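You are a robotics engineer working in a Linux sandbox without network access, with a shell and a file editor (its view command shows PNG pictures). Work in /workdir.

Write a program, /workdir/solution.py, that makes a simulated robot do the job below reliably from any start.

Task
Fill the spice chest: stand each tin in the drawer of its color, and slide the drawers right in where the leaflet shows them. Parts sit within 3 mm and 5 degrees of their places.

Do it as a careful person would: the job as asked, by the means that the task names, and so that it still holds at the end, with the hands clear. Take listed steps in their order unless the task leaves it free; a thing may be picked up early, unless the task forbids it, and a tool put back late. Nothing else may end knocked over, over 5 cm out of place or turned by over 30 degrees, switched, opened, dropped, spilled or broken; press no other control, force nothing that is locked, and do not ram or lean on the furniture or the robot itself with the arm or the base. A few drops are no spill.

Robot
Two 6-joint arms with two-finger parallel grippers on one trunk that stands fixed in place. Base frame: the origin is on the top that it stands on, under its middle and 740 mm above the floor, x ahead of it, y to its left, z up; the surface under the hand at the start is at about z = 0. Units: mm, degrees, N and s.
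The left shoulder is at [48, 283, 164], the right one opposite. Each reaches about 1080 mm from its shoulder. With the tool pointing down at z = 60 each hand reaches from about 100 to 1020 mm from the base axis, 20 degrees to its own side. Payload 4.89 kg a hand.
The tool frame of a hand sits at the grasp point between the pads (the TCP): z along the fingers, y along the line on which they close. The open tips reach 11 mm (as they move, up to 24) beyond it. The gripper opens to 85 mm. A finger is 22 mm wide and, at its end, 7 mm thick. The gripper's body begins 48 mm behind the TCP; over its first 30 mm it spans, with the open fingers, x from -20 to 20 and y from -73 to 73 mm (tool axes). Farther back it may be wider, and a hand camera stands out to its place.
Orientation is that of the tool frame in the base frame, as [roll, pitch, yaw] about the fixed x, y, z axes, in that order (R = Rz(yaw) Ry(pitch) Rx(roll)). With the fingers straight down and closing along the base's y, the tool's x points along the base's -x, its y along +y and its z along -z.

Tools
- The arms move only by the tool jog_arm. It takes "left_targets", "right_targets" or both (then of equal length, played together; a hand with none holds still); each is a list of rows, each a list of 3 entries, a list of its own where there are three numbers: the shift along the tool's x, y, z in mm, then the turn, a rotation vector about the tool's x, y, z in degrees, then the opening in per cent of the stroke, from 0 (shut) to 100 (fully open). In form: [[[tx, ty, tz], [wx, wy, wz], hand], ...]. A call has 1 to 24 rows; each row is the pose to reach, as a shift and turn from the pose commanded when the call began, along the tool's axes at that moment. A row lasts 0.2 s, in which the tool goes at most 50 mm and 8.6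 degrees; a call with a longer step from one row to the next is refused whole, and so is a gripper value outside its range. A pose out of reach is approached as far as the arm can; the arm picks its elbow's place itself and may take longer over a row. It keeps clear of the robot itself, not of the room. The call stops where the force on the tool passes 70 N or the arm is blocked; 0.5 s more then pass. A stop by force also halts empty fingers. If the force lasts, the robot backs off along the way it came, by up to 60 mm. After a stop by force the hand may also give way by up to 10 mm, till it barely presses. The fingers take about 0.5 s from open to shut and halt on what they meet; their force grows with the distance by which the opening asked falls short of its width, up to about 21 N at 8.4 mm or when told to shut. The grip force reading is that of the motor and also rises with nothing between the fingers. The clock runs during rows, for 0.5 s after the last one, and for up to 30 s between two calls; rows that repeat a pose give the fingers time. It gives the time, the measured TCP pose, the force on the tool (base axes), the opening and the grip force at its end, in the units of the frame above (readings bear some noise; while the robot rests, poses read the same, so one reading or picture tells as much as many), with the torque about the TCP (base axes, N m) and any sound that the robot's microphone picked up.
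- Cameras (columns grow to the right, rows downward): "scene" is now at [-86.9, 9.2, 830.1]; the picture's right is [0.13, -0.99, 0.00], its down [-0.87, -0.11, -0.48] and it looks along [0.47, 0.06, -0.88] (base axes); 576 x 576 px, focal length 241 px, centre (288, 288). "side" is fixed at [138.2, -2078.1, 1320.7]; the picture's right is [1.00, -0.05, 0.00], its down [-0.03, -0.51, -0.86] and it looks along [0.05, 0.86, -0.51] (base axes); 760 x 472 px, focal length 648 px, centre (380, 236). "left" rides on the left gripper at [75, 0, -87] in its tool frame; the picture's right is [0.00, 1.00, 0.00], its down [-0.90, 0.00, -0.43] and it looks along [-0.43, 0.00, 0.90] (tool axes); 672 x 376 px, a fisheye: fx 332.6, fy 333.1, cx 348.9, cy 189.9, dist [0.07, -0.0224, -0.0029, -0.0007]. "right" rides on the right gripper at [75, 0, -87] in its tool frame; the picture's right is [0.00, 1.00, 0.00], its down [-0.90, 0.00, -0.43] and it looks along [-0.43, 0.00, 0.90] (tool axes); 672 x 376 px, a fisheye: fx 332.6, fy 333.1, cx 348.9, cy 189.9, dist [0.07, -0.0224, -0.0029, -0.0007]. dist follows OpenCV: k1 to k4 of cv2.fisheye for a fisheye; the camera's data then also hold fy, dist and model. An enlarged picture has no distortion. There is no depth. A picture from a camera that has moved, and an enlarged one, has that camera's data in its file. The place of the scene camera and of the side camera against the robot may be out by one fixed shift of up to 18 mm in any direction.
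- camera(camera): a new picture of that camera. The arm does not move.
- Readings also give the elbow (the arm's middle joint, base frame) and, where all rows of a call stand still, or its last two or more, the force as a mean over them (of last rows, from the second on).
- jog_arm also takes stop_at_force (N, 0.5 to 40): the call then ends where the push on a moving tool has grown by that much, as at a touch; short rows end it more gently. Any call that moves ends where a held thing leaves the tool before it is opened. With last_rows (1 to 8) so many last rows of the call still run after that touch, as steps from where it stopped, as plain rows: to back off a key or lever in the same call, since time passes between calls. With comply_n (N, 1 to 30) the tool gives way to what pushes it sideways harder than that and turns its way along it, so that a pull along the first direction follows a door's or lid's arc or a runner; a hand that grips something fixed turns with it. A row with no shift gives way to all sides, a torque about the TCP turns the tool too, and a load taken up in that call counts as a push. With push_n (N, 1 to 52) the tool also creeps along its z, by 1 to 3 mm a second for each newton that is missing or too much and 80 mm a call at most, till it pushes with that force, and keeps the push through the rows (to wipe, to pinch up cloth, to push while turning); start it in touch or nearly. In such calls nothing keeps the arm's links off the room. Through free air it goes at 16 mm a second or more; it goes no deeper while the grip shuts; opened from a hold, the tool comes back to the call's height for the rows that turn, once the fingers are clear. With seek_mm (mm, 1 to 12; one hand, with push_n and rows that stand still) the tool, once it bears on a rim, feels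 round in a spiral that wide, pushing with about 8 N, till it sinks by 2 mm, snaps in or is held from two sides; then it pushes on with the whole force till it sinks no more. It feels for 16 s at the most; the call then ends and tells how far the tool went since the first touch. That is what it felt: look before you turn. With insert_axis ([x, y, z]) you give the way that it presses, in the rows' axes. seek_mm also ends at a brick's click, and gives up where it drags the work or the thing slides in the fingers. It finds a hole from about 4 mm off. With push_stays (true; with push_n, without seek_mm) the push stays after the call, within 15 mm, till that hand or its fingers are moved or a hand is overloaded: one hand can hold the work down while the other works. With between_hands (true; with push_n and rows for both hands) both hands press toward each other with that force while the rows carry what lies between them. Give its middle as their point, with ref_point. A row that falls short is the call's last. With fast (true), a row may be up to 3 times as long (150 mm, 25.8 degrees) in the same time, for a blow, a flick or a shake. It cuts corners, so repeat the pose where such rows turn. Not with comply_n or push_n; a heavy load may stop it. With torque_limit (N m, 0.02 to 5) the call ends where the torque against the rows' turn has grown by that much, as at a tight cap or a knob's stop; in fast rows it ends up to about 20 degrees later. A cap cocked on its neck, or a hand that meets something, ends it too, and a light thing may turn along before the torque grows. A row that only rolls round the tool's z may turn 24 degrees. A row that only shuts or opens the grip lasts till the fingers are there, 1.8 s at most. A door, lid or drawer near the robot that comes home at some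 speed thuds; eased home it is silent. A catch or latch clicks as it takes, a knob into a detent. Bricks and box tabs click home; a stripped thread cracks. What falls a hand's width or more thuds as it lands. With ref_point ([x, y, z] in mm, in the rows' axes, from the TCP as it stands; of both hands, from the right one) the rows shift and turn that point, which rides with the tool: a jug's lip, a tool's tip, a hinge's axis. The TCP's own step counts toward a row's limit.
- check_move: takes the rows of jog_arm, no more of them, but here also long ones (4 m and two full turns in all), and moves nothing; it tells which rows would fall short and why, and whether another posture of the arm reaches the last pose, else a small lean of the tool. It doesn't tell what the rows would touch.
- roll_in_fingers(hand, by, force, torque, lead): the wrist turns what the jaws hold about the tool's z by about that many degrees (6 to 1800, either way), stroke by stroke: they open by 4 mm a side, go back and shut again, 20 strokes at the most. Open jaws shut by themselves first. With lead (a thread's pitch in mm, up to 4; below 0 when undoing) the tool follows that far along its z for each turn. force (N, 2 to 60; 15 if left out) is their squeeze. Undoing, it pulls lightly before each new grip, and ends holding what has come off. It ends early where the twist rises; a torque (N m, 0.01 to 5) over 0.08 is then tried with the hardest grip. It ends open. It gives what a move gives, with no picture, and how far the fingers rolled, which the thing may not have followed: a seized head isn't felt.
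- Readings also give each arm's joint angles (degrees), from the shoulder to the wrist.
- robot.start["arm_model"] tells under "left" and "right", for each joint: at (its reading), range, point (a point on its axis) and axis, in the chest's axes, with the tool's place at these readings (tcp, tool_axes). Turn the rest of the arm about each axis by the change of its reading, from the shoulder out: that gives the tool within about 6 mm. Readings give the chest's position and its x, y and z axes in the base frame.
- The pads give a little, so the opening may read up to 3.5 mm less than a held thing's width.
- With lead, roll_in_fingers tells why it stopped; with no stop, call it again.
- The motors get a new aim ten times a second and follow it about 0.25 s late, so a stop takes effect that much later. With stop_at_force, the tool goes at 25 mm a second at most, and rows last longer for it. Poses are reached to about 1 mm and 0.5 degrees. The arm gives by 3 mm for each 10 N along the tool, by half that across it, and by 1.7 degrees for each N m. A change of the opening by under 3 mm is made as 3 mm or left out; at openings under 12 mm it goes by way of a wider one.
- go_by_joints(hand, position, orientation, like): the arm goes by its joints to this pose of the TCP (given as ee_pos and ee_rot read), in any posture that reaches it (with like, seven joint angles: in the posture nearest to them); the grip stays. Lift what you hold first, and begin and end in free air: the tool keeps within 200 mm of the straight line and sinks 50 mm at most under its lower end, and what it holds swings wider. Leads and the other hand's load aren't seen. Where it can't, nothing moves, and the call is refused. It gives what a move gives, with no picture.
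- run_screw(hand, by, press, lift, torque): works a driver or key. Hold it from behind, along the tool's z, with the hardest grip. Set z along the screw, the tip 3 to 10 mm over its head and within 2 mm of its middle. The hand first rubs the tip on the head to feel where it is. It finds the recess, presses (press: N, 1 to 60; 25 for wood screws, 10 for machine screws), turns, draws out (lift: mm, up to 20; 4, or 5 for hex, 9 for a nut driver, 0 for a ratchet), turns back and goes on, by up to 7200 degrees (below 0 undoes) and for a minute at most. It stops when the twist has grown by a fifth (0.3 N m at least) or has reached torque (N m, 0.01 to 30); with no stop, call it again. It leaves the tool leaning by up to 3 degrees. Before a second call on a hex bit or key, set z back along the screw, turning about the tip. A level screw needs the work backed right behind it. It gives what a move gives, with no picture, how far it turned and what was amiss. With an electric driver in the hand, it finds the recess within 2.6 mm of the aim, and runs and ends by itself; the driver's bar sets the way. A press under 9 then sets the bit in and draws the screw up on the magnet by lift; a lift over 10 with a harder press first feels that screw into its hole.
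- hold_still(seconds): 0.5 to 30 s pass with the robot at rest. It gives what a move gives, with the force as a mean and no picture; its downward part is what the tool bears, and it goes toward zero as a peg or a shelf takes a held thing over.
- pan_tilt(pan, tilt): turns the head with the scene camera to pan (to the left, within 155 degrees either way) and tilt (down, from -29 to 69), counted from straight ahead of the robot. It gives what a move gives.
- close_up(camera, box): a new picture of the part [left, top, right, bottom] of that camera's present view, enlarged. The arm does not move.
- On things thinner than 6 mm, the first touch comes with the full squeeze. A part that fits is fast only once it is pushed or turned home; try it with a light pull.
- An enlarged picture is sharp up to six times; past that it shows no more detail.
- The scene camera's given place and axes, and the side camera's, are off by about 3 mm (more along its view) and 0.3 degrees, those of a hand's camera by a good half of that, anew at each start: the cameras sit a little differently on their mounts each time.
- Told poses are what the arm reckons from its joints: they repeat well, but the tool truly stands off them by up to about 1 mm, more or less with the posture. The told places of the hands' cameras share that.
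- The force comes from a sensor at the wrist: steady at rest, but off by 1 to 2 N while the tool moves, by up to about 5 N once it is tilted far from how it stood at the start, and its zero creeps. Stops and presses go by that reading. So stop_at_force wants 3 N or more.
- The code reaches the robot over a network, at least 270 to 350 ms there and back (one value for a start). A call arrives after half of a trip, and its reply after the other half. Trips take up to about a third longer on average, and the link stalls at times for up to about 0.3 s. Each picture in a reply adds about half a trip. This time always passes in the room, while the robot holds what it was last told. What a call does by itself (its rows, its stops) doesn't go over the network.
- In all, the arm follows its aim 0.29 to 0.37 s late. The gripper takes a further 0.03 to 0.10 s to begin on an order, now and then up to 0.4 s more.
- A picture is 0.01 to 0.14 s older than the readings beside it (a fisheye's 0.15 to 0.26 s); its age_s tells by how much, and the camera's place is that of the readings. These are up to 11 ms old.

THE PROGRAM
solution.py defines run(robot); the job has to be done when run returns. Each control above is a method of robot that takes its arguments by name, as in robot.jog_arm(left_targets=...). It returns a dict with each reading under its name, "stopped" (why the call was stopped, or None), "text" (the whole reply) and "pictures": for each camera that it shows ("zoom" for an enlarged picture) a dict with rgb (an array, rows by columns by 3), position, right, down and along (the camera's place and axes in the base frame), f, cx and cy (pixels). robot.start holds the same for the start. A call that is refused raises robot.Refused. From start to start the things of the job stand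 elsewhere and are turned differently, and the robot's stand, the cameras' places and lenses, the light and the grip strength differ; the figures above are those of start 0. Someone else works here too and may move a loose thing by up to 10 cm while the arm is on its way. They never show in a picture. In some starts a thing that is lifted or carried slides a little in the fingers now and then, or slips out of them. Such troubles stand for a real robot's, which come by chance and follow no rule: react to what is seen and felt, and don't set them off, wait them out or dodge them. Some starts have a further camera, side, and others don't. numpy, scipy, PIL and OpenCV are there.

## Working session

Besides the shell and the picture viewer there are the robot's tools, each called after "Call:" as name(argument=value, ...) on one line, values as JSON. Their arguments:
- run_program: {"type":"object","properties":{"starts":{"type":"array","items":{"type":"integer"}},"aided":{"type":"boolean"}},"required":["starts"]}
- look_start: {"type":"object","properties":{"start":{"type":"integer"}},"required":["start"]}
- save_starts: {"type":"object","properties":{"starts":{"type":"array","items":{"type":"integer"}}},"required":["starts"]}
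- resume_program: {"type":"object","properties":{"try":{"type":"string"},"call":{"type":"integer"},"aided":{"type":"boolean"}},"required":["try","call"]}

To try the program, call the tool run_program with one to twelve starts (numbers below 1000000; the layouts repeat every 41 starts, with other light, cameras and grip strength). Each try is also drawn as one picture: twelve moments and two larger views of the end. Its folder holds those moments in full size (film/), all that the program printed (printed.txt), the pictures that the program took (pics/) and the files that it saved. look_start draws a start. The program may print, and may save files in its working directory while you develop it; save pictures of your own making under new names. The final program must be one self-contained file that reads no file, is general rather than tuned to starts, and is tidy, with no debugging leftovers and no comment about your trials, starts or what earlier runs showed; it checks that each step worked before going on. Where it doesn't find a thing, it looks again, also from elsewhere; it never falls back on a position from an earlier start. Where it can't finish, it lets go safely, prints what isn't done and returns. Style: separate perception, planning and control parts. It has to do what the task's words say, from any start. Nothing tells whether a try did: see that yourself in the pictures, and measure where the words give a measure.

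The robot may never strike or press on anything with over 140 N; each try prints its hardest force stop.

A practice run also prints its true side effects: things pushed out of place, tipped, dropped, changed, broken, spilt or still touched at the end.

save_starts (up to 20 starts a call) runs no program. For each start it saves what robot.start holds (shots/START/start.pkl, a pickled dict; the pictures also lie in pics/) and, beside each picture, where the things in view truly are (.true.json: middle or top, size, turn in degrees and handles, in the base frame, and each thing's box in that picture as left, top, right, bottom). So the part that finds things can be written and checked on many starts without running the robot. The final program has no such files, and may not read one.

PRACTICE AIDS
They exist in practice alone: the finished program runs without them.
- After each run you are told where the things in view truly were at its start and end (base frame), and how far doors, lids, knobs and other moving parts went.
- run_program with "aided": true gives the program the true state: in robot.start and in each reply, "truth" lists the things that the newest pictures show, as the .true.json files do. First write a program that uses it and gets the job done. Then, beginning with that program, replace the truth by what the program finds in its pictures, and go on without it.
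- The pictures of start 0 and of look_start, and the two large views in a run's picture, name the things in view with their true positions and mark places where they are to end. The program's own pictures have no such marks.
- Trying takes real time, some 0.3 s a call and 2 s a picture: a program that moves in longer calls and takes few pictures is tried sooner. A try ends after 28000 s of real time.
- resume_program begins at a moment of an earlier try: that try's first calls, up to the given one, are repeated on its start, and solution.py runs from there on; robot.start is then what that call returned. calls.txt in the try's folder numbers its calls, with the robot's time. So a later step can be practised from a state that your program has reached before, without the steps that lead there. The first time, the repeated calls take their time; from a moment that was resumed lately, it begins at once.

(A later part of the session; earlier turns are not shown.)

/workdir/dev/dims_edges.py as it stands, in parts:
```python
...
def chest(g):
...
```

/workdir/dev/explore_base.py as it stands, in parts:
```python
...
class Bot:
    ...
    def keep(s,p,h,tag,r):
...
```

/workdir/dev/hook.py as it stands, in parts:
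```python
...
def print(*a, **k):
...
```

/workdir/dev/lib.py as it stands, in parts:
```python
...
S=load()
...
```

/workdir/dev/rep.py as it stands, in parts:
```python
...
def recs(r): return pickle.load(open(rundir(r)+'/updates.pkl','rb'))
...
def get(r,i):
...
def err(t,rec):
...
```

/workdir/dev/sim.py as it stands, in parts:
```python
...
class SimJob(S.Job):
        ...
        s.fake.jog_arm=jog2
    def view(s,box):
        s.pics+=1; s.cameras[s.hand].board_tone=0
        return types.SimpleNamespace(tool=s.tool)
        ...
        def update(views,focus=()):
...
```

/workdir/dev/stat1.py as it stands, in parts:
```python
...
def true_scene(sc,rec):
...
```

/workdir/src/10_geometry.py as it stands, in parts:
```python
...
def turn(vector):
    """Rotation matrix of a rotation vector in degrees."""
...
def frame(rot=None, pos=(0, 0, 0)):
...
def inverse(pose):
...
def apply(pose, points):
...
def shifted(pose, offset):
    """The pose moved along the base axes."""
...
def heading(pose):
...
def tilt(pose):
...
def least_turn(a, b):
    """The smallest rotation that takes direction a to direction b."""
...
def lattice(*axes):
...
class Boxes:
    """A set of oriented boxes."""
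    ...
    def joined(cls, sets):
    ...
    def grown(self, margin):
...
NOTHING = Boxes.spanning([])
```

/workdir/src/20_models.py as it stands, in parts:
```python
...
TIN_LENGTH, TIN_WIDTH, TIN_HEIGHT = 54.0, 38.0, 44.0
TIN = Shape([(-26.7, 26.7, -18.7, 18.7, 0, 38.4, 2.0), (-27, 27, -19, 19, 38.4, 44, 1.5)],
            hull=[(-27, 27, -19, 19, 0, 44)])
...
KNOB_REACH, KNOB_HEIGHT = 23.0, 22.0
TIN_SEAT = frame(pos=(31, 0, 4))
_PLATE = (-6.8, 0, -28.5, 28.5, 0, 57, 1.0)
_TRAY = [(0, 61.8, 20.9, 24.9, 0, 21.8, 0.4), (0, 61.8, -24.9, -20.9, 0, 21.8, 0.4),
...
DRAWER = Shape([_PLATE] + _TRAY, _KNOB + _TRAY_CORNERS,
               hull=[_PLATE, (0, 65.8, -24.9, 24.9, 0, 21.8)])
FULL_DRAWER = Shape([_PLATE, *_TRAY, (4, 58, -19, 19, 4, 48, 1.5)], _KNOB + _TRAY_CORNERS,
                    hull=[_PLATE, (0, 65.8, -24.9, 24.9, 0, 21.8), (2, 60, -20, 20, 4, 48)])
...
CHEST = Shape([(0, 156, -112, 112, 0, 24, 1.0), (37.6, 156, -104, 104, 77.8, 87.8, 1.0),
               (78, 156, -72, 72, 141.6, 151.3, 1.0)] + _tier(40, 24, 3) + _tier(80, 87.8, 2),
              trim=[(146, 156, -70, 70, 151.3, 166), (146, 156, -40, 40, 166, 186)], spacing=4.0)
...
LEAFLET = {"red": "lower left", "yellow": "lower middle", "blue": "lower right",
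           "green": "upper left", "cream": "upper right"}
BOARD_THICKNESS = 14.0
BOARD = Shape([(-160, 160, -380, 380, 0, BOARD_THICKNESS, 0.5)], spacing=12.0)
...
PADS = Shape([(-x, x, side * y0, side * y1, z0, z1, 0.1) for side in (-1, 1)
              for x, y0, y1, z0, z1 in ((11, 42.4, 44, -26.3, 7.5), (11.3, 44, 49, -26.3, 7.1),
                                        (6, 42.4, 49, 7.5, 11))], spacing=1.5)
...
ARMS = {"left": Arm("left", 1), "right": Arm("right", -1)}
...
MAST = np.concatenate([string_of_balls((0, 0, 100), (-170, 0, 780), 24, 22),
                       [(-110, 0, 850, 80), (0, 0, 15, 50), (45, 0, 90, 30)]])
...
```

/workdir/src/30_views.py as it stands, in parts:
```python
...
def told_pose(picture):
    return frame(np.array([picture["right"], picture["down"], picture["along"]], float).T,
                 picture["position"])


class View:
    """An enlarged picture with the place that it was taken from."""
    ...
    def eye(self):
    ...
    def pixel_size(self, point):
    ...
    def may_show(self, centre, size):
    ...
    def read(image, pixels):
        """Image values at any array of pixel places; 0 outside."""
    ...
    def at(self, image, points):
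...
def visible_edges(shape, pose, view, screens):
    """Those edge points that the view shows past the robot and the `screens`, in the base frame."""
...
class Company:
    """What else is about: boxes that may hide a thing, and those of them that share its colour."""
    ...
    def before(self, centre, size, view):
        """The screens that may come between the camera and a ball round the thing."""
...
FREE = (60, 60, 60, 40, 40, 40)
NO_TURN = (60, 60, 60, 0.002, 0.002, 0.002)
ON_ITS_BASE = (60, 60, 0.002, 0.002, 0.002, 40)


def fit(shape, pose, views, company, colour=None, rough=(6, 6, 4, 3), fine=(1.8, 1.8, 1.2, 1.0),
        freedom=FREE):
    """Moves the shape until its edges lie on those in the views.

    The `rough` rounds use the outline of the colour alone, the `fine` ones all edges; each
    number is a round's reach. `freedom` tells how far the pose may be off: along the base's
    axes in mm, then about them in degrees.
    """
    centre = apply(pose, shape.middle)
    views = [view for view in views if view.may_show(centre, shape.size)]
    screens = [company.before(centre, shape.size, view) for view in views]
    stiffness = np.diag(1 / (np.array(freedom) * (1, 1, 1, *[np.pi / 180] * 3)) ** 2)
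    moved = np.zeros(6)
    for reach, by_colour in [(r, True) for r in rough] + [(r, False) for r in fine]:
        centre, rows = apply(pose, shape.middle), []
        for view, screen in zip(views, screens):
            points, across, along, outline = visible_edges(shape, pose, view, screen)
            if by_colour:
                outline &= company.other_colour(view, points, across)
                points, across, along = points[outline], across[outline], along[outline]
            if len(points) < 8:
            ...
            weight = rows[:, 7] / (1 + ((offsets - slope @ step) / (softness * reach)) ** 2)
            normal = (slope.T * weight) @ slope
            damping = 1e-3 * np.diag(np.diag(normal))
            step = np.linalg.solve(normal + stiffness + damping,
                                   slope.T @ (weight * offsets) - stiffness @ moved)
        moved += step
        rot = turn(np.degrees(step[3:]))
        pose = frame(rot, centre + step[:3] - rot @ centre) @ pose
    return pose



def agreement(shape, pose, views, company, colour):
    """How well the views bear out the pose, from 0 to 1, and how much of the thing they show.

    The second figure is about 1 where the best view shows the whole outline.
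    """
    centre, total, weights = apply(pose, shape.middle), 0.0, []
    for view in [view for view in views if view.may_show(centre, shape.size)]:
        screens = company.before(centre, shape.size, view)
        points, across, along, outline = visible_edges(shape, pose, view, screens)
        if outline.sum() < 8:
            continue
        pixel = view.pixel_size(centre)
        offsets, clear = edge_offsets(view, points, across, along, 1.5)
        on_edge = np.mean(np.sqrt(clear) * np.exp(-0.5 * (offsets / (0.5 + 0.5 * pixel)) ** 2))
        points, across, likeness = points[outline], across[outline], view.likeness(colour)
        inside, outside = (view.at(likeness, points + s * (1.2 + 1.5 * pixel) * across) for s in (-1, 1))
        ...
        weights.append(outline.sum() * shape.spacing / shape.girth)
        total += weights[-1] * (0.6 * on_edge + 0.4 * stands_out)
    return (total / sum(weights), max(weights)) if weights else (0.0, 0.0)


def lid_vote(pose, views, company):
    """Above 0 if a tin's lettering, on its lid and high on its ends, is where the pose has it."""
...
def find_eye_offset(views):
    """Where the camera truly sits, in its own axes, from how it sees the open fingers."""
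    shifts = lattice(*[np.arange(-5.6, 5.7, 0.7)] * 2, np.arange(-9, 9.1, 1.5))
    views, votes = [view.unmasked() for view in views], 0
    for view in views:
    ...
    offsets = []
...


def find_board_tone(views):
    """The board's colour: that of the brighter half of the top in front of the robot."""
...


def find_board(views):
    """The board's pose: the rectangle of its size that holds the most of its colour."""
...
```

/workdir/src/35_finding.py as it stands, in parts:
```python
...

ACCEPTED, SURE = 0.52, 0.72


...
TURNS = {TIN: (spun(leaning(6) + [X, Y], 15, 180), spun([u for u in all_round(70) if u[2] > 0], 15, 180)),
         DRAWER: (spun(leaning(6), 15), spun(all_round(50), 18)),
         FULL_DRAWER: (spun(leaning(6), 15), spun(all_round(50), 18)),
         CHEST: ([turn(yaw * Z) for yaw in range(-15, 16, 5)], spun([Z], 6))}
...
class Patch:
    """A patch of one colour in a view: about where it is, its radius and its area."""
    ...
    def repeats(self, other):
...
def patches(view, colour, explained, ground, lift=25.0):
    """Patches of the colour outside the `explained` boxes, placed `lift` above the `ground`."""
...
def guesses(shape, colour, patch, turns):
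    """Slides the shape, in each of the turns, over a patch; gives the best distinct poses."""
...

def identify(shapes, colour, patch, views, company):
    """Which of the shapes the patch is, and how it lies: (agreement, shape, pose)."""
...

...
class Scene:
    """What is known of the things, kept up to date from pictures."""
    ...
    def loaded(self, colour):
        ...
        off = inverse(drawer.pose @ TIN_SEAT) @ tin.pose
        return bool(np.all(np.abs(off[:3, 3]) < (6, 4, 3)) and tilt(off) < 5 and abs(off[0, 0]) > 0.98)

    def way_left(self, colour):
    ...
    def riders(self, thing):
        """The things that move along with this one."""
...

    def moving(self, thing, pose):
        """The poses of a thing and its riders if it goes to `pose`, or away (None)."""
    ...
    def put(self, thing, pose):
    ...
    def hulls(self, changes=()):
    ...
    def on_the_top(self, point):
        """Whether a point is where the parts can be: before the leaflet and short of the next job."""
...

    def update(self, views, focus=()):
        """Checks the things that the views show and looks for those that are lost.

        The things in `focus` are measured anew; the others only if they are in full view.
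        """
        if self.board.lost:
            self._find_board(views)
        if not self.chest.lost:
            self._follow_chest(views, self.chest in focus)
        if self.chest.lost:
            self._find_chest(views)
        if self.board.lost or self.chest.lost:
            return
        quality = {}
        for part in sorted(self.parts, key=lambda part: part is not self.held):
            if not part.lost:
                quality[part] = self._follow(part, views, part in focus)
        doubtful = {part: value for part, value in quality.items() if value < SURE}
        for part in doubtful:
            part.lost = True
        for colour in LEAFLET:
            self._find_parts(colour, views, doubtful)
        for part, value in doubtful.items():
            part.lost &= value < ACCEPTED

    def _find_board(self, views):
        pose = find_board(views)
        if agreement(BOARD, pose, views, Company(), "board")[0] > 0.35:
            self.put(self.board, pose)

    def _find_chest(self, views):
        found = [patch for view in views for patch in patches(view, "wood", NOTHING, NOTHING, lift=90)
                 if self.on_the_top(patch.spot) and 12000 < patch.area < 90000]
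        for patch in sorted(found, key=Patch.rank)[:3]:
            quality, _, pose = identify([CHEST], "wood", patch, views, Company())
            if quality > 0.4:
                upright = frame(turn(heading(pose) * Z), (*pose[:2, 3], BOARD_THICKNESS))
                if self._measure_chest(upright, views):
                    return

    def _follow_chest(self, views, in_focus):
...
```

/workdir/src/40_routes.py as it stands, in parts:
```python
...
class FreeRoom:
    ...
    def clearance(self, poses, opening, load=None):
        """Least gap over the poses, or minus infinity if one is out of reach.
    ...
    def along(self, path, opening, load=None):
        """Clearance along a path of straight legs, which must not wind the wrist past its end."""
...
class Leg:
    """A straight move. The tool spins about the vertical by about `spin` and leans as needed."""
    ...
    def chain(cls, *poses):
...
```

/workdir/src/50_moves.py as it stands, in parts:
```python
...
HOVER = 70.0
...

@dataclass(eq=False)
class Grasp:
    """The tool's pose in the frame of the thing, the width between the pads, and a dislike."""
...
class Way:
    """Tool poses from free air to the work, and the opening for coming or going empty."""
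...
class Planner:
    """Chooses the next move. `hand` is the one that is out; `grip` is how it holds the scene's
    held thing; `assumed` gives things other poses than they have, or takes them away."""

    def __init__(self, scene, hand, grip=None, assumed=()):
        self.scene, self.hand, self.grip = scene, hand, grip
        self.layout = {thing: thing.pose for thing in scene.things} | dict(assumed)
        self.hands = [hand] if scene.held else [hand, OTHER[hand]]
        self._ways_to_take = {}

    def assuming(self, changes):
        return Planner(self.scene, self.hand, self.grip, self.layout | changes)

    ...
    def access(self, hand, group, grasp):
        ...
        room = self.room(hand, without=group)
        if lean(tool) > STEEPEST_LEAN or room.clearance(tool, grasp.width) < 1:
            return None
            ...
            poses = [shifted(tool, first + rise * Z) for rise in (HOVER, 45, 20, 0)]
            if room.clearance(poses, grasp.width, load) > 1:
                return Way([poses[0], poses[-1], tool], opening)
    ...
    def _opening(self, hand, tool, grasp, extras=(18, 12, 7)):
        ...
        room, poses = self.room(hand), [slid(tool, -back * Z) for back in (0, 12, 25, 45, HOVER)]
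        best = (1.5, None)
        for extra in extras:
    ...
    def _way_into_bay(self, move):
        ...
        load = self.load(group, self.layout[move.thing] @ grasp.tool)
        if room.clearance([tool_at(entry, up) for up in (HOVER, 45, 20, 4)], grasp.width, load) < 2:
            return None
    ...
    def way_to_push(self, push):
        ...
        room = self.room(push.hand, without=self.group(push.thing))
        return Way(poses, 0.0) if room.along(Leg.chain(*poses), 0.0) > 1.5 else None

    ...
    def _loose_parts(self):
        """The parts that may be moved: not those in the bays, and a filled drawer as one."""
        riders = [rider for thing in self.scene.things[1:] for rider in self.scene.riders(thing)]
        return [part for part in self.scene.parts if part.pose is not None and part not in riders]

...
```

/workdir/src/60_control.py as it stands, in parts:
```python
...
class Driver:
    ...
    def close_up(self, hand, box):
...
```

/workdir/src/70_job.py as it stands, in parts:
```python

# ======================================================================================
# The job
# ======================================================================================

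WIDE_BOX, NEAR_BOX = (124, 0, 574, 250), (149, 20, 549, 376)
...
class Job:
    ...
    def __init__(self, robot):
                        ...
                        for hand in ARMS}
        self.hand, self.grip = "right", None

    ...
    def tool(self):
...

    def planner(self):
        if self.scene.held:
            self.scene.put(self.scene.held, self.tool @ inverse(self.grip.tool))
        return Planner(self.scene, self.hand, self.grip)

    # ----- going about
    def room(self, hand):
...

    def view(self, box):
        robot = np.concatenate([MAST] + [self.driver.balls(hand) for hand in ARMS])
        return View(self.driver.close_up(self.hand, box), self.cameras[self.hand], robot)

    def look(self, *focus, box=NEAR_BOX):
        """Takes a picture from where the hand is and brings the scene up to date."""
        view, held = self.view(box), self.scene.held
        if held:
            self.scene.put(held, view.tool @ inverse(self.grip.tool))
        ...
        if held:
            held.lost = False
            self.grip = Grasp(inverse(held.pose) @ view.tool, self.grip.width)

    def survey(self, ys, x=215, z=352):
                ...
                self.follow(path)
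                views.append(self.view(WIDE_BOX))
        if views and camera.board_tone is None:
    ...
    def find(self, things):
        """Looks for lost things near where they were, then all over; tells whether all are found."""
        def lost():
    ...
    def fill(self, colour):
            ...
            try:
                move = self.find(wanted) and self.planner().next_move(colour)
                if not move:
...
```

View /tmp/o2.png

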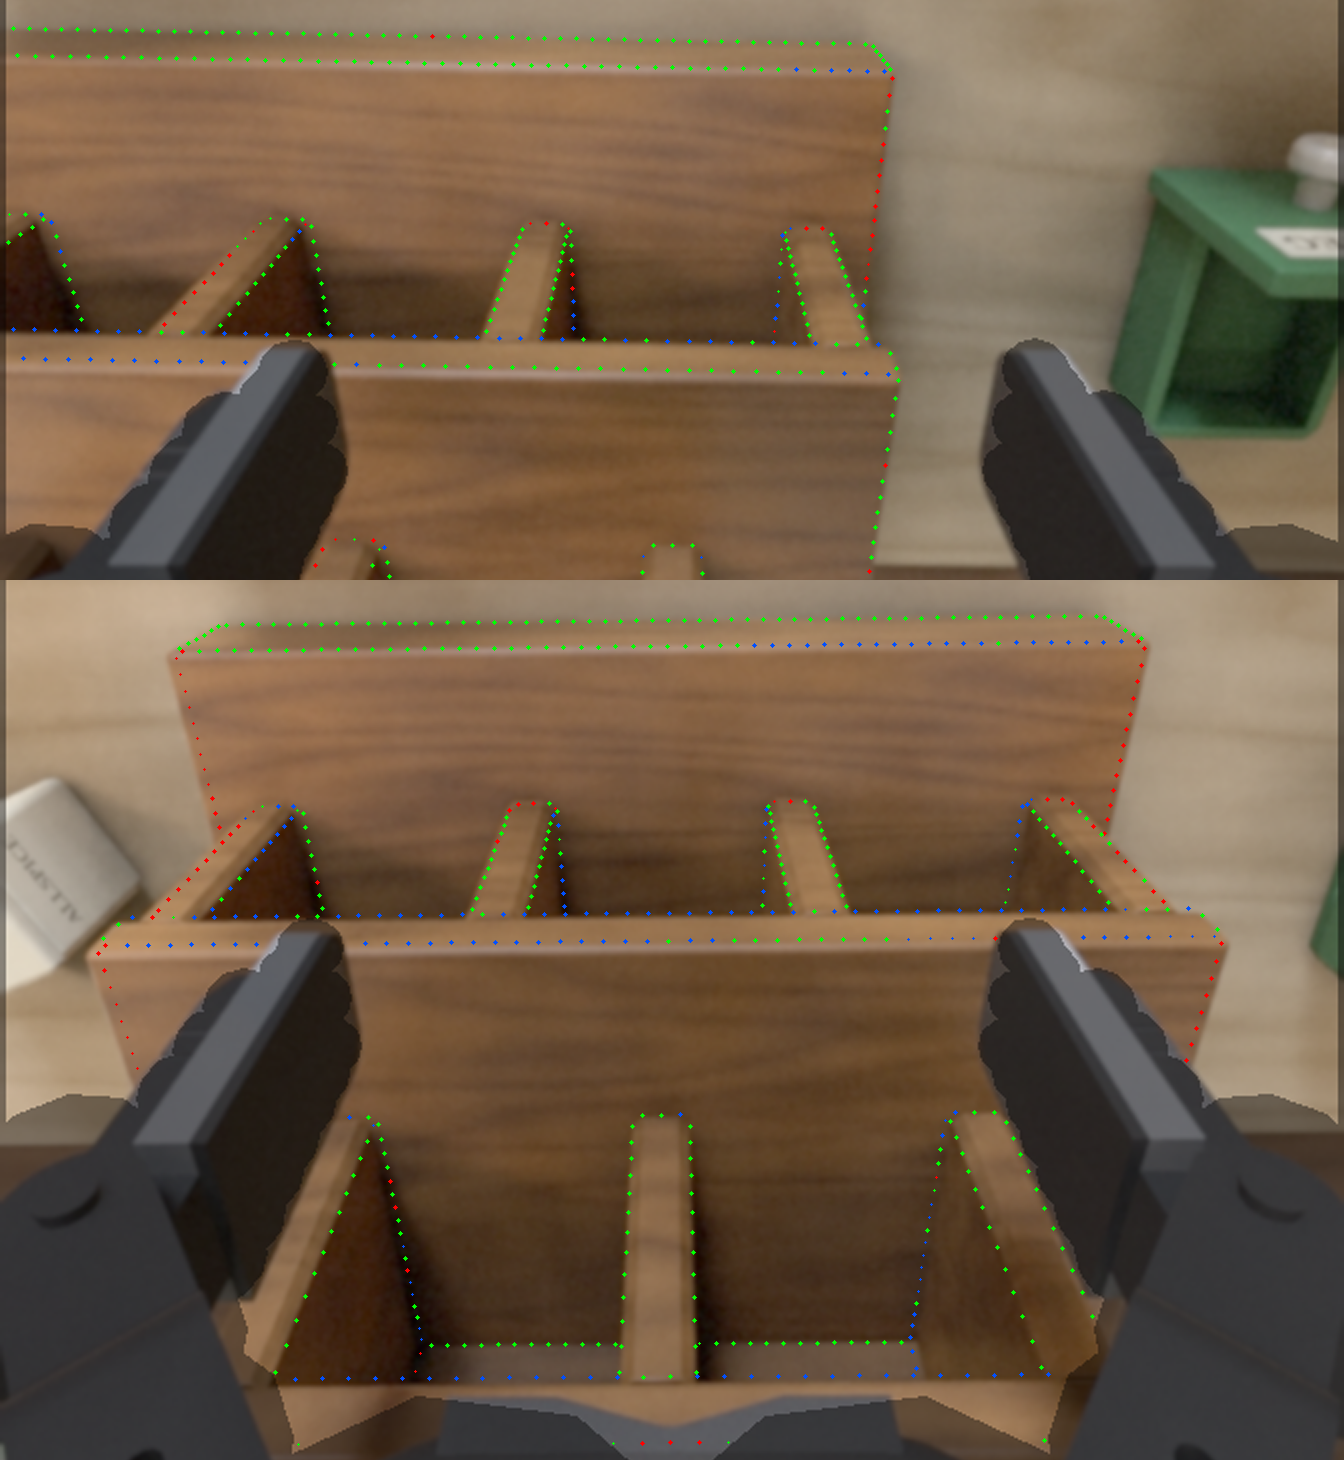

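```bash
cd /workdir; python3 - <<'E'
p='src/30_views.py'; s=open(p).read()
s=s.replace('''def fit(shape, pose, views, company, colour=None, rough=(6, 6, 4, 3), fine=(1.8, 1.8, 1.2, 1.0),
        freedom=FREE):
    """Moves the shape until its edges lie on those in the views.

    The `rough` rounds use the outline of the colour alone, the `fine` ones all edges; each
    number is a round's reach. `freedom` tells how far the pose may be off: along the base's
    axes in mm, then about them in degrees.
    """
    centre = apply(pose, shape.middle)
    views = [view for view in views if view.may_show(centre, shape.size)]
    screens = [company.before(centre, shape.size, view) for view in views]
    stiffness = np.diag(1 / (np.array(freedom) * (1, 1, 1, *[np.pi / 180] * 3)) ** 2)
''','''def fit(shape, pose, views, company, colour=None, rough=(), fine=(2.2, 1.6, 1.2, 1.0),
        freedom=FREE, axes=np.eye(3)):
    """Moves the shape until its edges lie on those in the views.

    The `rough` rounds use the outline of the colour alone, the `fine` ones all edges; each
    number is a round's reach. `freedom` tells how far the pose may be off: along the `axes`
    in mm, then about them in degrees.
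    """
    centre = apply(pose, shape.middle)
    views = [view for view in views if view.may_show(centre, shape.size)]
    screens = [company.before(centre, shape.size, view) for view in views]
    springs = np.kron(np.eye(2), axes) / (np.array(freedom) * (1, 1, 1, *[np.pi / 180] * 3))
    stiffness = springs @ springs.T
''')
s=s.replace('''ON_ITS_BASE = (60, 60, 0.002, 0.002, 0.002, 40)
''','''ON_ITS_BASE = (60, 60, 0.002, 0.002, 0.002, 40)
BETWEEN_PADS = (0.6, 0.6, 0.3, 0.15, 0.15, 0.8)
ROUGH = (6, 6, 4, 3)
''')
s=s.replace('''    return pose



def agreement(''','''    return pose


def best_shift(shape, pose, views, company, shifts):
    """The pose after that one of the shifts which lays the most of its edges on those in the views."""
    centre, votes = apply(pose, shape.middle), np.zeros(len(shifts))
    for view in [view for view in views if view.may_show(centre, shape.size)]:
        points, across, *_ = visible_edges(shape, pose, view, company.before(centre, shape.size, view))
        points, across = points[::2] + shifts[:, None], across[::2] * max(0.6, view.pixel_size(centre))
        change = view.at(view.tone, points + across) - view.at(view.tone, points - across)
        votes += (np.minimum(np.linalg.norm(change, axis=2), 0.4) * view.at(view.open, points)).sum(1)
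    return shifted(pose, shifts[votes.argmax()])


def agreement(''')
s=s.replace('''        on_edge = np.mean(np.sqrt(clear) * np.exp(-0.5 * (offsets / (0.5 + 0.5 * pixel)) ** 2))
''','''        slack = 0.25 + 0.5 * pixel + shape.size / 200
        on_edge = np.mean(np.sqrt(clear) * np.exp(-0.5 * (offsets / slack) ** 2))
''')
s=s.replace("(0.6 * on_edge + 0.4 * stands_out)","(0.72 * on_edge + 0.28 * stands_out)")
i=s.index('    shifts = lattice(*[np.arange(-5.6'); j=s.index('def find_board_tone')
s=s[:i]+'''    shifts, offsets = lattice(*[np.arange(-5.6, 5.7, 0.7)] * 2, np.arange(-9, 9.1, 1.5)), []
    for view in map(View.unmasked, views):
        pads = best_shift(PADS, view.tool, [view], Company(), shifts @ view.rot.T)
        pads = fit(PADS, pads, [view], Company(), fine=(1, 0.7, 0.7), freedom=NO_TURN)
        offsets.append((view.tool - pads)[:3, 3] @ view.rot)
    return views[0].camera.offset + np.median(offsets, 0)


'''+s[j:]
if not s.endswith('\n'): s+='\n'
open(p,'w').write(s)

p='src/35_finding.py'; s=open(p).read()
s=s.replace('''

# ======================================================================================
# Perception: finding things''','''
# ======================================================================================
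# Perception: finding things''',1)
s=s.replace('''ACCEPTED, SURE = 0.52, 0.72
''','''# Levels of agreement between a pose and the pictures.
STILL_THERE, FOUND, SURE = 0.5, 0.58, 0.74
''')
i=s.index('def identify('); j=s.index('@dataclass(eq=False)\nclass Thing')
s=s[:i]+'''def identify(shapes, colour, patch, views, company, possible=lambda shape, pose: True):
    """Which of the shapes the patch is, and how it lies: (agreement, shape, pose)."""
    best = (0.0, None, None)
    for stage in range(2):
        tried = [(score, shape, pose) for shape in shapes
                 for score, pose in guesses(shape, colour, patch, TURNS[shape][stage])]
        tried.sort(key=lambda entry: -entry[0])
        for score, shape, pose in tried[:10]:
            if score < tried[0][0] - (0.12 if best[0] > SURE else 0.3):
                break
            wide = shape.size / 10
            pose = fit(shape, pose, [patch.view], company, colour, rough=(wide, wide), fine=(),
                       freedom=(8, 8, 3, 10, 10, 20))
            pose = fit(shape, pose, views, company, colour, rough=ROUGH)
            quality, shown = agreement(shape, pose, views, company, colour)
            if shown > 0.6 and quality > best[0] and possible(shape, pose):
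                best = (quality, shape, pose)
        if best[0] > SURE or best[0] < 0.25:
            break
    return best


'''+s[j:]
i=s.index('    def update(self, views, focus=()):')
s=s[:i]+'''    def update(self, views, focus=()):
        """Checks the things that the views show and looks for those that are lost.

        The things in `focus` are measured anew; the others only if they are seen to have moved.
        """
        if self.board.lost:
            self._find_board(views)
        if self.chest.lost or self._follow(self.chest, views, self.chest in focus) < 0.4:
            self._find_chest(views)
        if self.room_origin is None:
            return
        doubtful = {}
        for part in sorted(self.parts, key=lambda part: part is not self.held):
            if not part.lost and (part in focus or part is not self.held):
                quality = self._follow(part, views, part in focus)
                if quality < SURE and part is not self.held:
                    doubtful[part] = quality
        for part in doubtful:
            part.lost = True
        for colour in LEAFLET:
            self._find_parts(colour, views, doubtful)
        for part, quality in doubtful.items():
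            part.lost &= quality < STILL_THERE

    def _find_board(self, views):
        pose = find_board(views)
        if agreement(BOARD, pose, views, Company(), "board")[0] > 0.35:
            self.put(self.board, pose)

    def _find_chest(self, views):
        self.chest.lost, company = True, self.company("wood", but=[self.chest])
        found = [patch for view in views for patch in patches(view, "wood", NOTHING, NOTHING, lift=90)
                 if self.on_the_top(patch.spot) and 12000 < patch.area < 90000]
        for patch in sorted(found, key=Patch.rank)[:3]:
            quality, _, pose = identify([CHEST], "wood", patch, views, Company())
            if quality < 0.4:
                continue
            pose = frame(turn(heading(pose) * Z), (*pose[:2, 3], BOARD_THICKNESS))
            pose = best_shift(CHEST, pose, views, company, lattice(*[np.arange(-20, 21)] * 2, [0]))
            pose = fit(CHEST, pose, views, company, freedom=ON_ITS_BASE)
            if agreement(CHEST, pose, views, company, "wood")[0] > STILL_THERE:
                self.put(self.chest, pose)
                if self.room_origin is None:
                    self.room_origin = pose[:3, 3] * (1, 1, 0)
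                return

    def _follow(self, thing, views, in_focus):
        """Fits a thing near where it was and tells how well that went; 1 if it is not in view.

        The less likely a change is, the better it has to explain the pictures.
        """
        shape, company = thing.shape, self.company(thing.colour, but=[thing])
        if agreement(shape, thing.pose, views, company, thing.colour)[1] < (0.2 if in_focus else 0.75):
            return 1.0
        best, chosen = (-np.inf, 0.0), None
        for index, (handicap, pose) in enumerate(self._candidates(thing, views, company, in_focus)):
            quality = agreement(shape, pose, views, company, thing.colour)[0]
            if quality - handicap > best[0]:
                best, chosen = (quality - handicap, quality), pose if in_focus or index else thing.pose
            if best[1] > (0.86 if in_focus else SURE):
                break
        if best[1] > STILL_THERE:
            self.put(thing, chosen)
        return best[1]

    def _candidates(self, thing, views, company, in_focus):
        """Fitted poses with their handicaps: unmoved, slid and turned a little, then freely fitted."""
        shape, held = thing.shape, thing is self.held
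        axes = views[0].tool[:3, [2, 0, 1]] if held else np.eye(3)
        leaning_free = in_focus and tilt(thing.pose) % 90 > 0.1 and thing not in self._carried()
        freedom = BETWEEN_PADS if held else FREE if leaning_free else ON_ITS_BASE

        def snug(start):
            pose = fit(shape, start, views, company, freedom=freedom, axes=axes)
            return self._settled(thing, pose, views) if freedom is FREE else pose

        yield 0.0, snug(thing.pose)
        shifts = lattice(*[np.arange(-12, 13)] * 2, [0]) @ axes.T
        angles = (0,) if thing is self.chest else (0, 6, -6, 13, -13) + (20, -20, 28, -28) * held
        for angle in angles:
            start = frame(turn(angle * axes[:, 2]), thing.middle) @ frame(pos=-thing.middle) @ thing.pose
            yield 0.03 + abs(angle) / 400, snug(best_shift(shape, start, views, company, shifts))
        if not held and thing is not self.chest:
            pose = self._settled(thing, fit(shape, thing.pose, views, company, thing.colour, ROUGH), views)
            if self._rests(shape, pose, views, but=[thing, *self.riders(thing)]):
                yield 0.08, pose

    def _carried(self):
        return [rider for thing in self.things[1:] for rider in self.riders(thing)]

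    def _rests(self, shape, pose, views, but):
        """Whether a thing at this pose neither floats nor cuts into another."""
        others = [thing for thing in self.things if not thing.lost and thing not in but]
        skin, boxes = apply(pose, shape.skin), shape.boxes.at(pose)
        gaps = [skin[:, 2].min()]
        for other in others:
            gaps += [other.shape.boxes.at(other.pose).distance(skin).min(),
                     boxes.distance(apply(other.pose, other.shape.skin)).min()]
        distance = min(np.linalg.norm(view.eye - skin.mean(0)) for view in views)
        return abs(min(gaps)) < 0.025 * distance and self.on_the_top(skin.mean(0))

    def _settled(self, thing, pose, views):
        """If the thing seems to lie flat on something, the best pose in which it does."""
        rot, middle = pose[:3, :3], apply(pose, thing.shape.middle)
        up = rot[:, np.abs(rot[2]).argmax()]
        up = up * np.sign(up[2])
        if up[2] < np.cos(np.radians(10)):
            return pose
        level = frame(pos=middle) @ frame(least_turn(up, Z)) @ frame(pos=-middle) @ pose
        foot = apply(level, thing.shape.corners)[:, 2].min()
        company = self.company(thing.colour, but=[thing, *self.riders(thing)])
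        probes = middle * (1, 1, 0) + lattice((-8, 8), (-8, 8), foot + np.arange(9, -10, -0.1))
        solid = probes[(company.screens.distance(probes) <= 0) | (probes[:, 2] <= 0), 2]
        if not len(solid) or solid.max() > foot + 8.9:
            return pose
        sight = min((view.eye - middle for view in views), key=np.linalg.norm)
        company = self.company(thing.colour, but=[thing])
        level = fit(thing.shape, shifted(level, (solid.max() + 0.05 - foot) * sight / sight[2]), views,
                    company, fine=(3, 2.2, 1.6, 1.2, 1.0), freedom=ON_ITS_BASE)
        free, flat = (agreement(thing.shape, p, views, company, thing.colour)[0] for p in (pose, level))
        return level if flat > free - 0.1 else pose

    def _find_parts(self, colour, views, doubtful):
        """Accounts for the patches of a colour that no known thing explains."""
        tin, drawer, tried = self.tins[colour], self.drawers[colour], []
        ground = self.hulls({part: None for part in self.parts})
        for _ in range(6):
            known = [part for part in self.parts if not part.lost and colour in (part.colour, "cream")]
            explained = Boxes.joined(part.shape.hull.at(part.pose).grown(6) for part in known)
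            wanted = [part for part in (tin, drawer) if part.lost]
            fresh = [patch for view in views for patch in patches(view, colour, explained, ground)
                     if self.on_the_top(patch.spot) and patch.area > (500 if wanted else 1400)
                     and not any(patch.repeats(other) for other in tried)]
            if not fresh:
                return
            tried.append(min(fresh, key=Patch.rank))
            candidates = [part for part in wanted or (tin, drawer) if part is not self.held]
            if candidates:
                self._account_for(tried[-1], views, candidates, doubtful)

    def _account_for(self, patch, views, candidates, doubtful):
        """Puts one of the candidates where the patch is, if that beats what is known of it."""
        colour = candidates[0].colour
        tin, drawer = self.tins[colour], self.drawers[colour]
        shapes = [part.shape for part in candidates]
        if drawer in candidates and tin is not self.held:
            shapes.append(FULL_DRAWER)
        company = self.company(colour, but=candidates)
        quality, shape, pose = identify(
            shapes, colour, patch, views, company,
            lambda shape, pose: self._rests(shape, pose, views, but=candidates + [tin] * (shape is FULL_DRAWER)))
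        part = tin if shape is TIN else drawer
        if quality < (max(FOUND, doubtful.get(part, 0) + 0.08) if part.lost else SURE):
            return
        if shape is TIN and lid_vote(pose, views, company) < 0:
            pose = pose @ frame(turn(180 * X), TIN_HEIGHT * Z)
        if shape is DRAWER and self.loaded(colour):
            tin.lost, tin.pose = True, None
        part.pose, part.lost = pose, False
        if shape is FULL_DRAWER:
            self.put(tin, pose @ TIN_SEAT)
        self.put(part, self._settled(part, pose, views))
'''
open(p,'w').write(s)

p='src/50_moves.py'; s=open(p).read()
s=s.replace('''

# ======================================================================================
# Planning: grasps''','''
# ======================================================================================
# Planning: grasps''',1)
s=s.replace('''    held thing; `assumed` gives things other poses than they have, or takes them away."""

    def __init__(self, scene, hand, grip=None, assumed=()):
        self.scene, self.hand, self.grip = scene, hand, grip
''','''    held thing; `assumed` gives things other poses than they have, or takes them away.

    `margin` is the least gap that the fingers keep. A move that is under way makes do with less.
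    """

    def __init__(self, scene, hand, grip=None, margin=2.0, assumed=()):
        self.scene, self.hand, self.grip, self.margin = scene, hand, grip, margin
''')
s=s.replace("return Planner(self.scene, self.hand, self.grip, self.layout | changes)","return Planner(self.scene, self.hand, self.grip, self.margin, self.layout | changes)")
s=s.replace("room.clearance(tool, grasp.width) < 1:","room.clearance(tool, grasp.width) < self.margin - 1:")
s=s.replace("if room.clearance(poses, grasp.width, load) > 1:","if room.clearance(poses, grasp.width, load) > self.margin - 1:")
s=s.replace("best = (1.5, None)","best = (self.margin - 0.5, None)")
s=s.replace("for up in (HOVER, 45, 20, 4)], grasp.width, load) < 2:","for up in (HOVER, 45, 20, 4)], grasp.width, load) < self.margin:")
s=s.replace('''        return Way(poses, 0.0) if room.along(Leg.chain(*poses), 0.0) > 1.5 else None''','''        return Way(poses, 0.0) if room.along(Leg.chain(*poses), 0.0) > self.margin - 0.5 else None''')
s=s.replace('''        riders = [rider for thing in self.scene.things[1:] for rider in self.scene.riders(thing)]
        return [part for part in self.scene.parts if part.pose is not None and part not in riders]''','''        riders = self.scene.carried()
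        return [part for part in self.scene.parts if part.pose is not None and part not in riders]''')
if not s.endswith('\n'): s+='\n'
open(p,'w').write(s)

p='src/35_finding.py'; s=open(p).read()
s=s.replace('''    def _carried(self):
        return [rider for thing in self.things[1:] for rider in self.riders(thing)]

''','').replace('self._carried()','self.carried()')
s=s.replace('''    def moving(self, thing, pose):''','''    def carried(self):
        """The tins that stand in drawers and the drawers that lie in bays."""
        return [rider for thing in self.things for rider in self.riders(thing)]

    def moving(self, thing, pose):''')
open(p,'w').write(s)

p='src/70_job.py'; s=open(p).read()
s=s.replace('''    def planner(self):
        if self.scene.held:
            self.scene.put(self.scene.held, self.tool @ inverse(self.grip.tool))
        return Planner(self.scene, self.hand, self.grip)
''','''    def planner(self, under_way=True):
        if self.scene.held:
            self.scene.put(self.scene.held, self.tool @ inverse(self.grip.tool))
        return Planner(self.scene, self.hand, self.grip, margin=0.0 if under_way else 2.0)

    def next_move(self, colour):
        return self.planner(under_way=False).next_move(colour) or self.planner().next_move(colour)
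''')
s=s.replace("self.find(wanted) and self.planner().next_move(colour)","self.find(wanted) and self.next_move(colour)")
s=s.replace('''    def view(self, box):
        robot = np.concatenate([MAST] + [self.driver.balls(hand) for hand in ARMS])
        return View(self.driver.close_up(self.hand, box), self.cameras[self.hand], robot)

    def look(self, *focus, box=NEAR_BOX):
        """Takes a picture from where the hand is and brings the scene up to date."""
        view, held = self.view(box), self.scene.held
''','''    def view(self, box, masked=None):
        """A picture from where the hand is, with the robot and the `masked` thing left out."""
        balls = [MAST] + [self.driver.balls(hand) for hand in ARMS]
        if masked:
            balls.append([(*apply(self.tool @ inverse(self.grip.tool), masked.shape.middle), masked.shape.size)])
        return View(self.driver.close_up(self.hand, box), self.cameras[self.hand], np.concatenate(balls))

    def look(self, *focus):
        """Measures these things, and what the hand holds, from where the hand is."""
        view, held = self.view(NEAR_BOX), self.scene.held
''')
s=s.replace('''            held.lost = False
            self.grip''','''            self.grip''')
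s=s.replace("views.append(self.view(WIDE_BOX))","views.append(self.view(WIDE_BOX, masked=self.scene.held))")
s=s.replace('''

# ======================================================================================
# The job''','''
# ======================================================================================
# The job''',1)
open(p,'w').write(s)
E
sed -i 's/def view(s,box):/def view(s,box,masked=None):/' dev/sim.py
cat dev/tsurvey.py
cat > dev/trep.py <<'E'
"replay all updates of runs; report errors of focus things and any change of others"
from rep import *
from stat1 import true_scene
def line(t,rec,q):
    e=err(t,rec)
    if e is None: return f'{t.name}{" LOST" if t.lost else ""} q{q.get(t.name,-1):.2f} ?'
    return f'{t.name}{" LOST" if t.lost else ""} q{q.get(t.name,-1):.2f} {e.round(1).tolist()}'
def bad(t,rec,lim):
    e=err(t,rec); return t.lost or e is not None and (np.abs(e)>lim).any()
if __name__=='__main__':
  fix='fix' in sys.argv
  fo=S.Scene._follow; q={}
  def f2(s,t,*a):
    q[t.name]=fo(s,t,*a); return q[t.name]
  S.Scene._follow=f2
  for r in [a for a in sys.argv[1:] if a!='fix']:
    T=0;N=0
    for i,rec in enumerate(recs(r)):
        V,sc,f,rec=get(r,i); q.clear()
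        if fix and i:
            if not rec['truth']: continue
            for t in true_scene(sc,rec): t.pose=S.shifted(t.pose,(*np.random.RandomState(i).randn(2)*(.5 if t is sc.held or t in sc.carried() else 1.5),0))
        was={t:bad(t,rec,(3,3,3,4,4)) for t in sc.things[1:]}
        t0=time.process_time(); sc.update(V,f); T+=time.process_time()-t0; N+=1
        o=[line(t,rec,q) for t in sc.things[1:] if (t in f and (bad(t,rec,(2,2,2,2,3)) or q.get(t.name,1)<.66)) or (bad(t,rec,(4,4,4,5,5)) and not was[t])]
        if o: print(r,i,'held' if sc.held else '','; '.join(o))
    print(r,N,'updates',round(T),'s')
E
cd dev; python3 trep.py 010 fix
```

```text
import sys,time; sys.path.insert(0,'/workdir/dev')
from lib import *
for s in map(int,sys.argv[1:] or SURV):
    views,T=survey(s)
    for name,W in (('R',views[:3]),('L',views[3:])):
        t0=time.time(); sc=S.Scene(); sc.update(W); o=[]; E=[]; Q=[]
        for th in sc.things:
            k=('board' if th is sc.board else 'chest' if th is sc.chest else th.name.split()[1],th.colour); _,tp,tt=T[k]
            if th.lost: o.append('LOST '+th.name); continue
            e=S.apply(th.pose,th.shape.middle)-S.apply(tp,th.shape.middle); m=180 if k[0]=='tin' else 360
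            a=(S.heading(th.pose)-S.heading(tp)+m/2)%m-m/2; q=S.agreement(th.shape,th.pose,W,sc.company(th.colour,[th]),th.colour)
            if np.abs(e).max()>3 or abs(a)>3 or abs(S.tilt(th.pose)-tt)>3 or q[0]<.62: o.append(f'{th.name} {e.round(1)} {a:.0f} {S.tilt(th.pose):.0f}/{tt} q{q[0]:.2f},{q[1]:.2f}')
            else: E.append(e)
        print(s,name,round(time.time()-t0,1),np.mean(E,0).round(1) if E else '','; '.join(o))
010 4 held red tin q0.82 [0.3, 0.5, 0.3, 0.0, -5.8]
010 6  red tin q0.90 [0.1, -2.8, 3.3, 0.2, 0.8]
010 21 held blue tin q0.78 [0.2, -0.1, 0.8, 0.1, -4.4]
010 42  red tin q0.91 [0.5, -4.7, 10.9, -0.5, 1.6]
010 46 held cream tin LOST q0.47 [0.9, 1.8, 0.0, 0.0, 0.0]
010 47 held cream tin LOST q0.48 [-1.3, 2.0, 0.0, 0.0, 0.0]
010 48 held cream tin LOST q0.43 [-1.5, -1.6, 0.0, 0.0, 0.0]
010 49 held blue tin LOST q0.46 [-1.6, -1.2, 0.0, 0.0, 0.0]; cream tin LOST q0.34 [-1.6, -1.2, 0.0, 0.0, 0.0]
010 57  green tin q0.94 [-4.4, -1.7, 6.4, 0.2, 2.3]
010 63 held cream tin q0.58 [-0.8, 0.6, -0.2, -0.0, -0.4]
010 65 updates 141 s
```

```bash
cd /workdir; python3 - <<'E'
p='src/30_views.py'; s=open(p).read()
s=s.replace('''    return frame(np.array([picture["right"], picture["down"], picture["along"]], float).T,
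                 picture["position"])
''','''    axes = np.array([picture["right"], picture["down"], picture["along"]], float).T
    return frame(Rotation.from_matrix(axes).as_matrix(), picture["position"])
''')
open(p,'w').write(s)
p='src/35_finding.py'; s=open(p).read()
s=s.replace('''        return bool(np.all(np.abs(off[:3, 3]) < (6, 4, 3)) and tilt(off) < 5 and abs(off[0, 0]) > 0.98)
''','''        return bool(np.all(np.abs(off[:3, 3]) < (9, 6, 6)) and tilt(off) < 9 and abs(off[0, 0]) > 0.97)
''')
s=s.replace('''                if quality < SURE and part is not self.held:
''','''                if quality < (STILL_THERE if part in self.carried() else SURE) and part is not self.held:
''')
s=s.replace('''            part.lost &= quality < STILL_THERE

''','''            part.lost &= quality < STILL_THERE
        for colour in filter(self.loaded, LEAFLET):
            self._seat(self.tins[colour], self.drawers[colour])

    @staticmethod
    def _seat(tin, drawer):
        """Stands a tin that is in its drawer squarely on the floor of the tray."""
        off = inverse(drawer.pose @ TIN_SEAT) @ tin.pose
        tin.pose = drawer.pose @ TIN_SEAT @ frame(turn(180 * (off[0, 0] < 0) * Z),
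                                                  np.clip(off[:3, 3], -TIN_PLAY, TIN_PLAY))

''')
i=s.index('        shape, held = thing.shape, thing is self.held'); j=s.index('    def _rests(')
s=s[:i]+'''        shape, held, carried = thing.shape, thing is self.held, thing in self.carried()
        if held:
            axes, freedom, angles = views[0].tool[:3, [2, 0, 1]], BETWEEN_PADS, (0, 6, -6, 13, -13, 21, -21)
        elif carried or thing is self.chest:
            axes, freedom, angles = thing.pose[:3, :3], ON_ITS_BASE, (0,)
        else:
            flat = np.abs(thing.pose[2, :3]).max() > 1 - 1e-6
            axes, freedom, angles = np.eye(3), FREE if in_focus and not flat else ON_ITS_BASE, (0, 7, -7, 15, -15)

        def snug(start):
            pose = fit(shape, start, views, company, freedom=freedom, axes=axes)
            return self._settled(thing, pose, views) if freedom is FREE else pose

        yield 0.0, snug(thing.pose)
        for angle in angles:
            start = frame(turn(angle * axes[:, 2]), thing.middle) @ frame(pos=-thing.middle) @ thing.pose
            for reach in (3, 12):
                shifts = lattice(*[np.arange(-reach, reach + 1)] * 2, [0]) @ axes.T
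                yield 0.02 + (reach + abs(angle)) / 400, snug(best_shift(shape, start, views, company, shifts))
        if not (held or carried or thing is self.chest):
            pose = self._settled(thing, fit(shape, thing.pose, views, company, thing.colour, ROUGH), views)
            if self._rests(shape, pose, views, but=[thing, *self.riders(thing)]):
                yield 0.08, pose

'''+s[j:]
open(p,'w').write(s)
p='src/20_models.py'; s=open(p).read()
s=s.replace('''TIN_SEAT = frame(pos=(31, 0, 4))
''','''TIN_SEAT, TIN_PLAY = frame(pos=(31, 0, 4)), np.array([3.5, 1.5, 0])
''')
open(p,'w').write(s)
E
cd dev; (python3 trep.py 010 fix > /tmp/a.txt & python3 tsurvey.py 0 3 7 12 18 20 30 31 34 35 37 40 > /tmp/b.txt; wait); cat /tmp/a.txt /tmp/b.txt; python3 rep.py 010 63r 4r 46n 49n
```

```text
010 21 held blue tin q0.77 [-0.5, 0.3, 0.3, 0.1, -4.1]
010 46 held cream tin LOST q0.47 [0.9, 1.8, 0.0, 0.0, 0.0]
010 47 held cream tin LOST q0.49 [-1.3, 2.0, 0.0, 0.0, 0.0]
010 48 held cream tin LOST q0.43 [-1.5, -1.6, 0.0, 0.0, 0.0]
010 49 held blue tin LOST q0.46 [-1.6, -1.2, 0.0, 0.0, 0.0]; cream tin q0.34 [-201.0, -91.7, 2.4, -36.1, 45.5]
010 63 held cream tin q0.58 [-0.8, 0.6, -0.2, -0.0, -0.4]
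010 65 updates 147 s
0 R 4.2 [-0.2 -0.3 -0.1] blue drawer [ 0.6 -1.4 -0.5] -1 13/19 q0.76,0.87
0 L 3.9 [ 0.  -1.2 -0.2] 
3 R 3.2 [-1.3  1.1  0.3] LOST yellow drawer; LOST red tin; LOST green tin
3 L 8.0 [ 1.5 -0.2 -0. ] chest [3.  0.5 0. ] 0 0/0 q0.72,1.04
7 R 4.2 [-0.1  0.2 -0.1] 
7 L 4.3 [-0.3 -1.1 -0.3] 
12 R 3.7 [ 2.2 -1.  -0.2] board [ 3.6 -0.7  0. ] -0 0/0 q0.95,0.82; chest [ 4.3 -1.   0. ] 0 0/0 q0.78,0.97; yellow tin [ 3.1 -1.7  0. ] -0 0/0 q0.80,1.43
12 L 6.5 [ 1.1 -0.9 -0.1] cream tin [ 0.9 -1.1  0. ] -0 0/0 q0.58,1.41
18 R 3.6 [ 0.7  2.  -0.3] 
18 L 5.6 [-0.3 -0.   0.2] 
20 R 3.4 [ 0.7  0.  -0.2] 
20 L 2.8 [ 1.5 -0.9 -0.2] 
30 R 5.9 [ 0.3 -0.1 -0.2] 
30 L 5.4 [ 1.8  0.5 -0.2] chest [3.2 0.5 0. ] -0 0/0 q0.79,0.95
31 R 3.4 [ 0.6 -0.1 -0.3] 
31 L 9.3 [-1.5 -1.6 -0.4] red tin [-1.4  0.2 -4.4] 0 2/0 q0.81,1.35; green tin [-3.3 -1.1 -4.2] 1 32/31 q0.85,1.57
34 R 4.0 [ 0.5  0.  -0.2] green drawer [ 0.2  0.  -3. ] 0 1/0 q0.89,1.19
34 L 3.3 [ 1.4  0.2 -0.1] 
35 R 4.2 [ 0.8  0.2 -0.2] 
35 L 6.4 [ 0.6 -0.7 -0.2] cream drawer [-0.6 -1.2 -0.3] -0 11/15 q0.72,1.15
37 R 5.0 [ 0.3  0.6 -0.2] 
37 L 4.9 [ 0.9 -2.2  0.1] board [ 1.7 -3.  -0. ] -0 0/0 q0.93,0.78; yellow drawer [ 1.6 -5.6 -1.3] -0 11/0 q0.78,0.84; red tin [ 0.6 -3.1 -0. ] 1 0/0 q0.76,1.40
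40 R 5.7 [ 0.2  1.1 -0.2] yellow drawer [-0.3  0.6  3.4] 0 13/12 q0.89,1.15; green tin [-1.7 -7.  17.3] -10 38/24 q0.76,1.29
40 L 7.4 [ 1.  -0.6 -0.3] green tin [ 0.5 -0.8 -1.5] -5 25/24 q0.75,1.41
```

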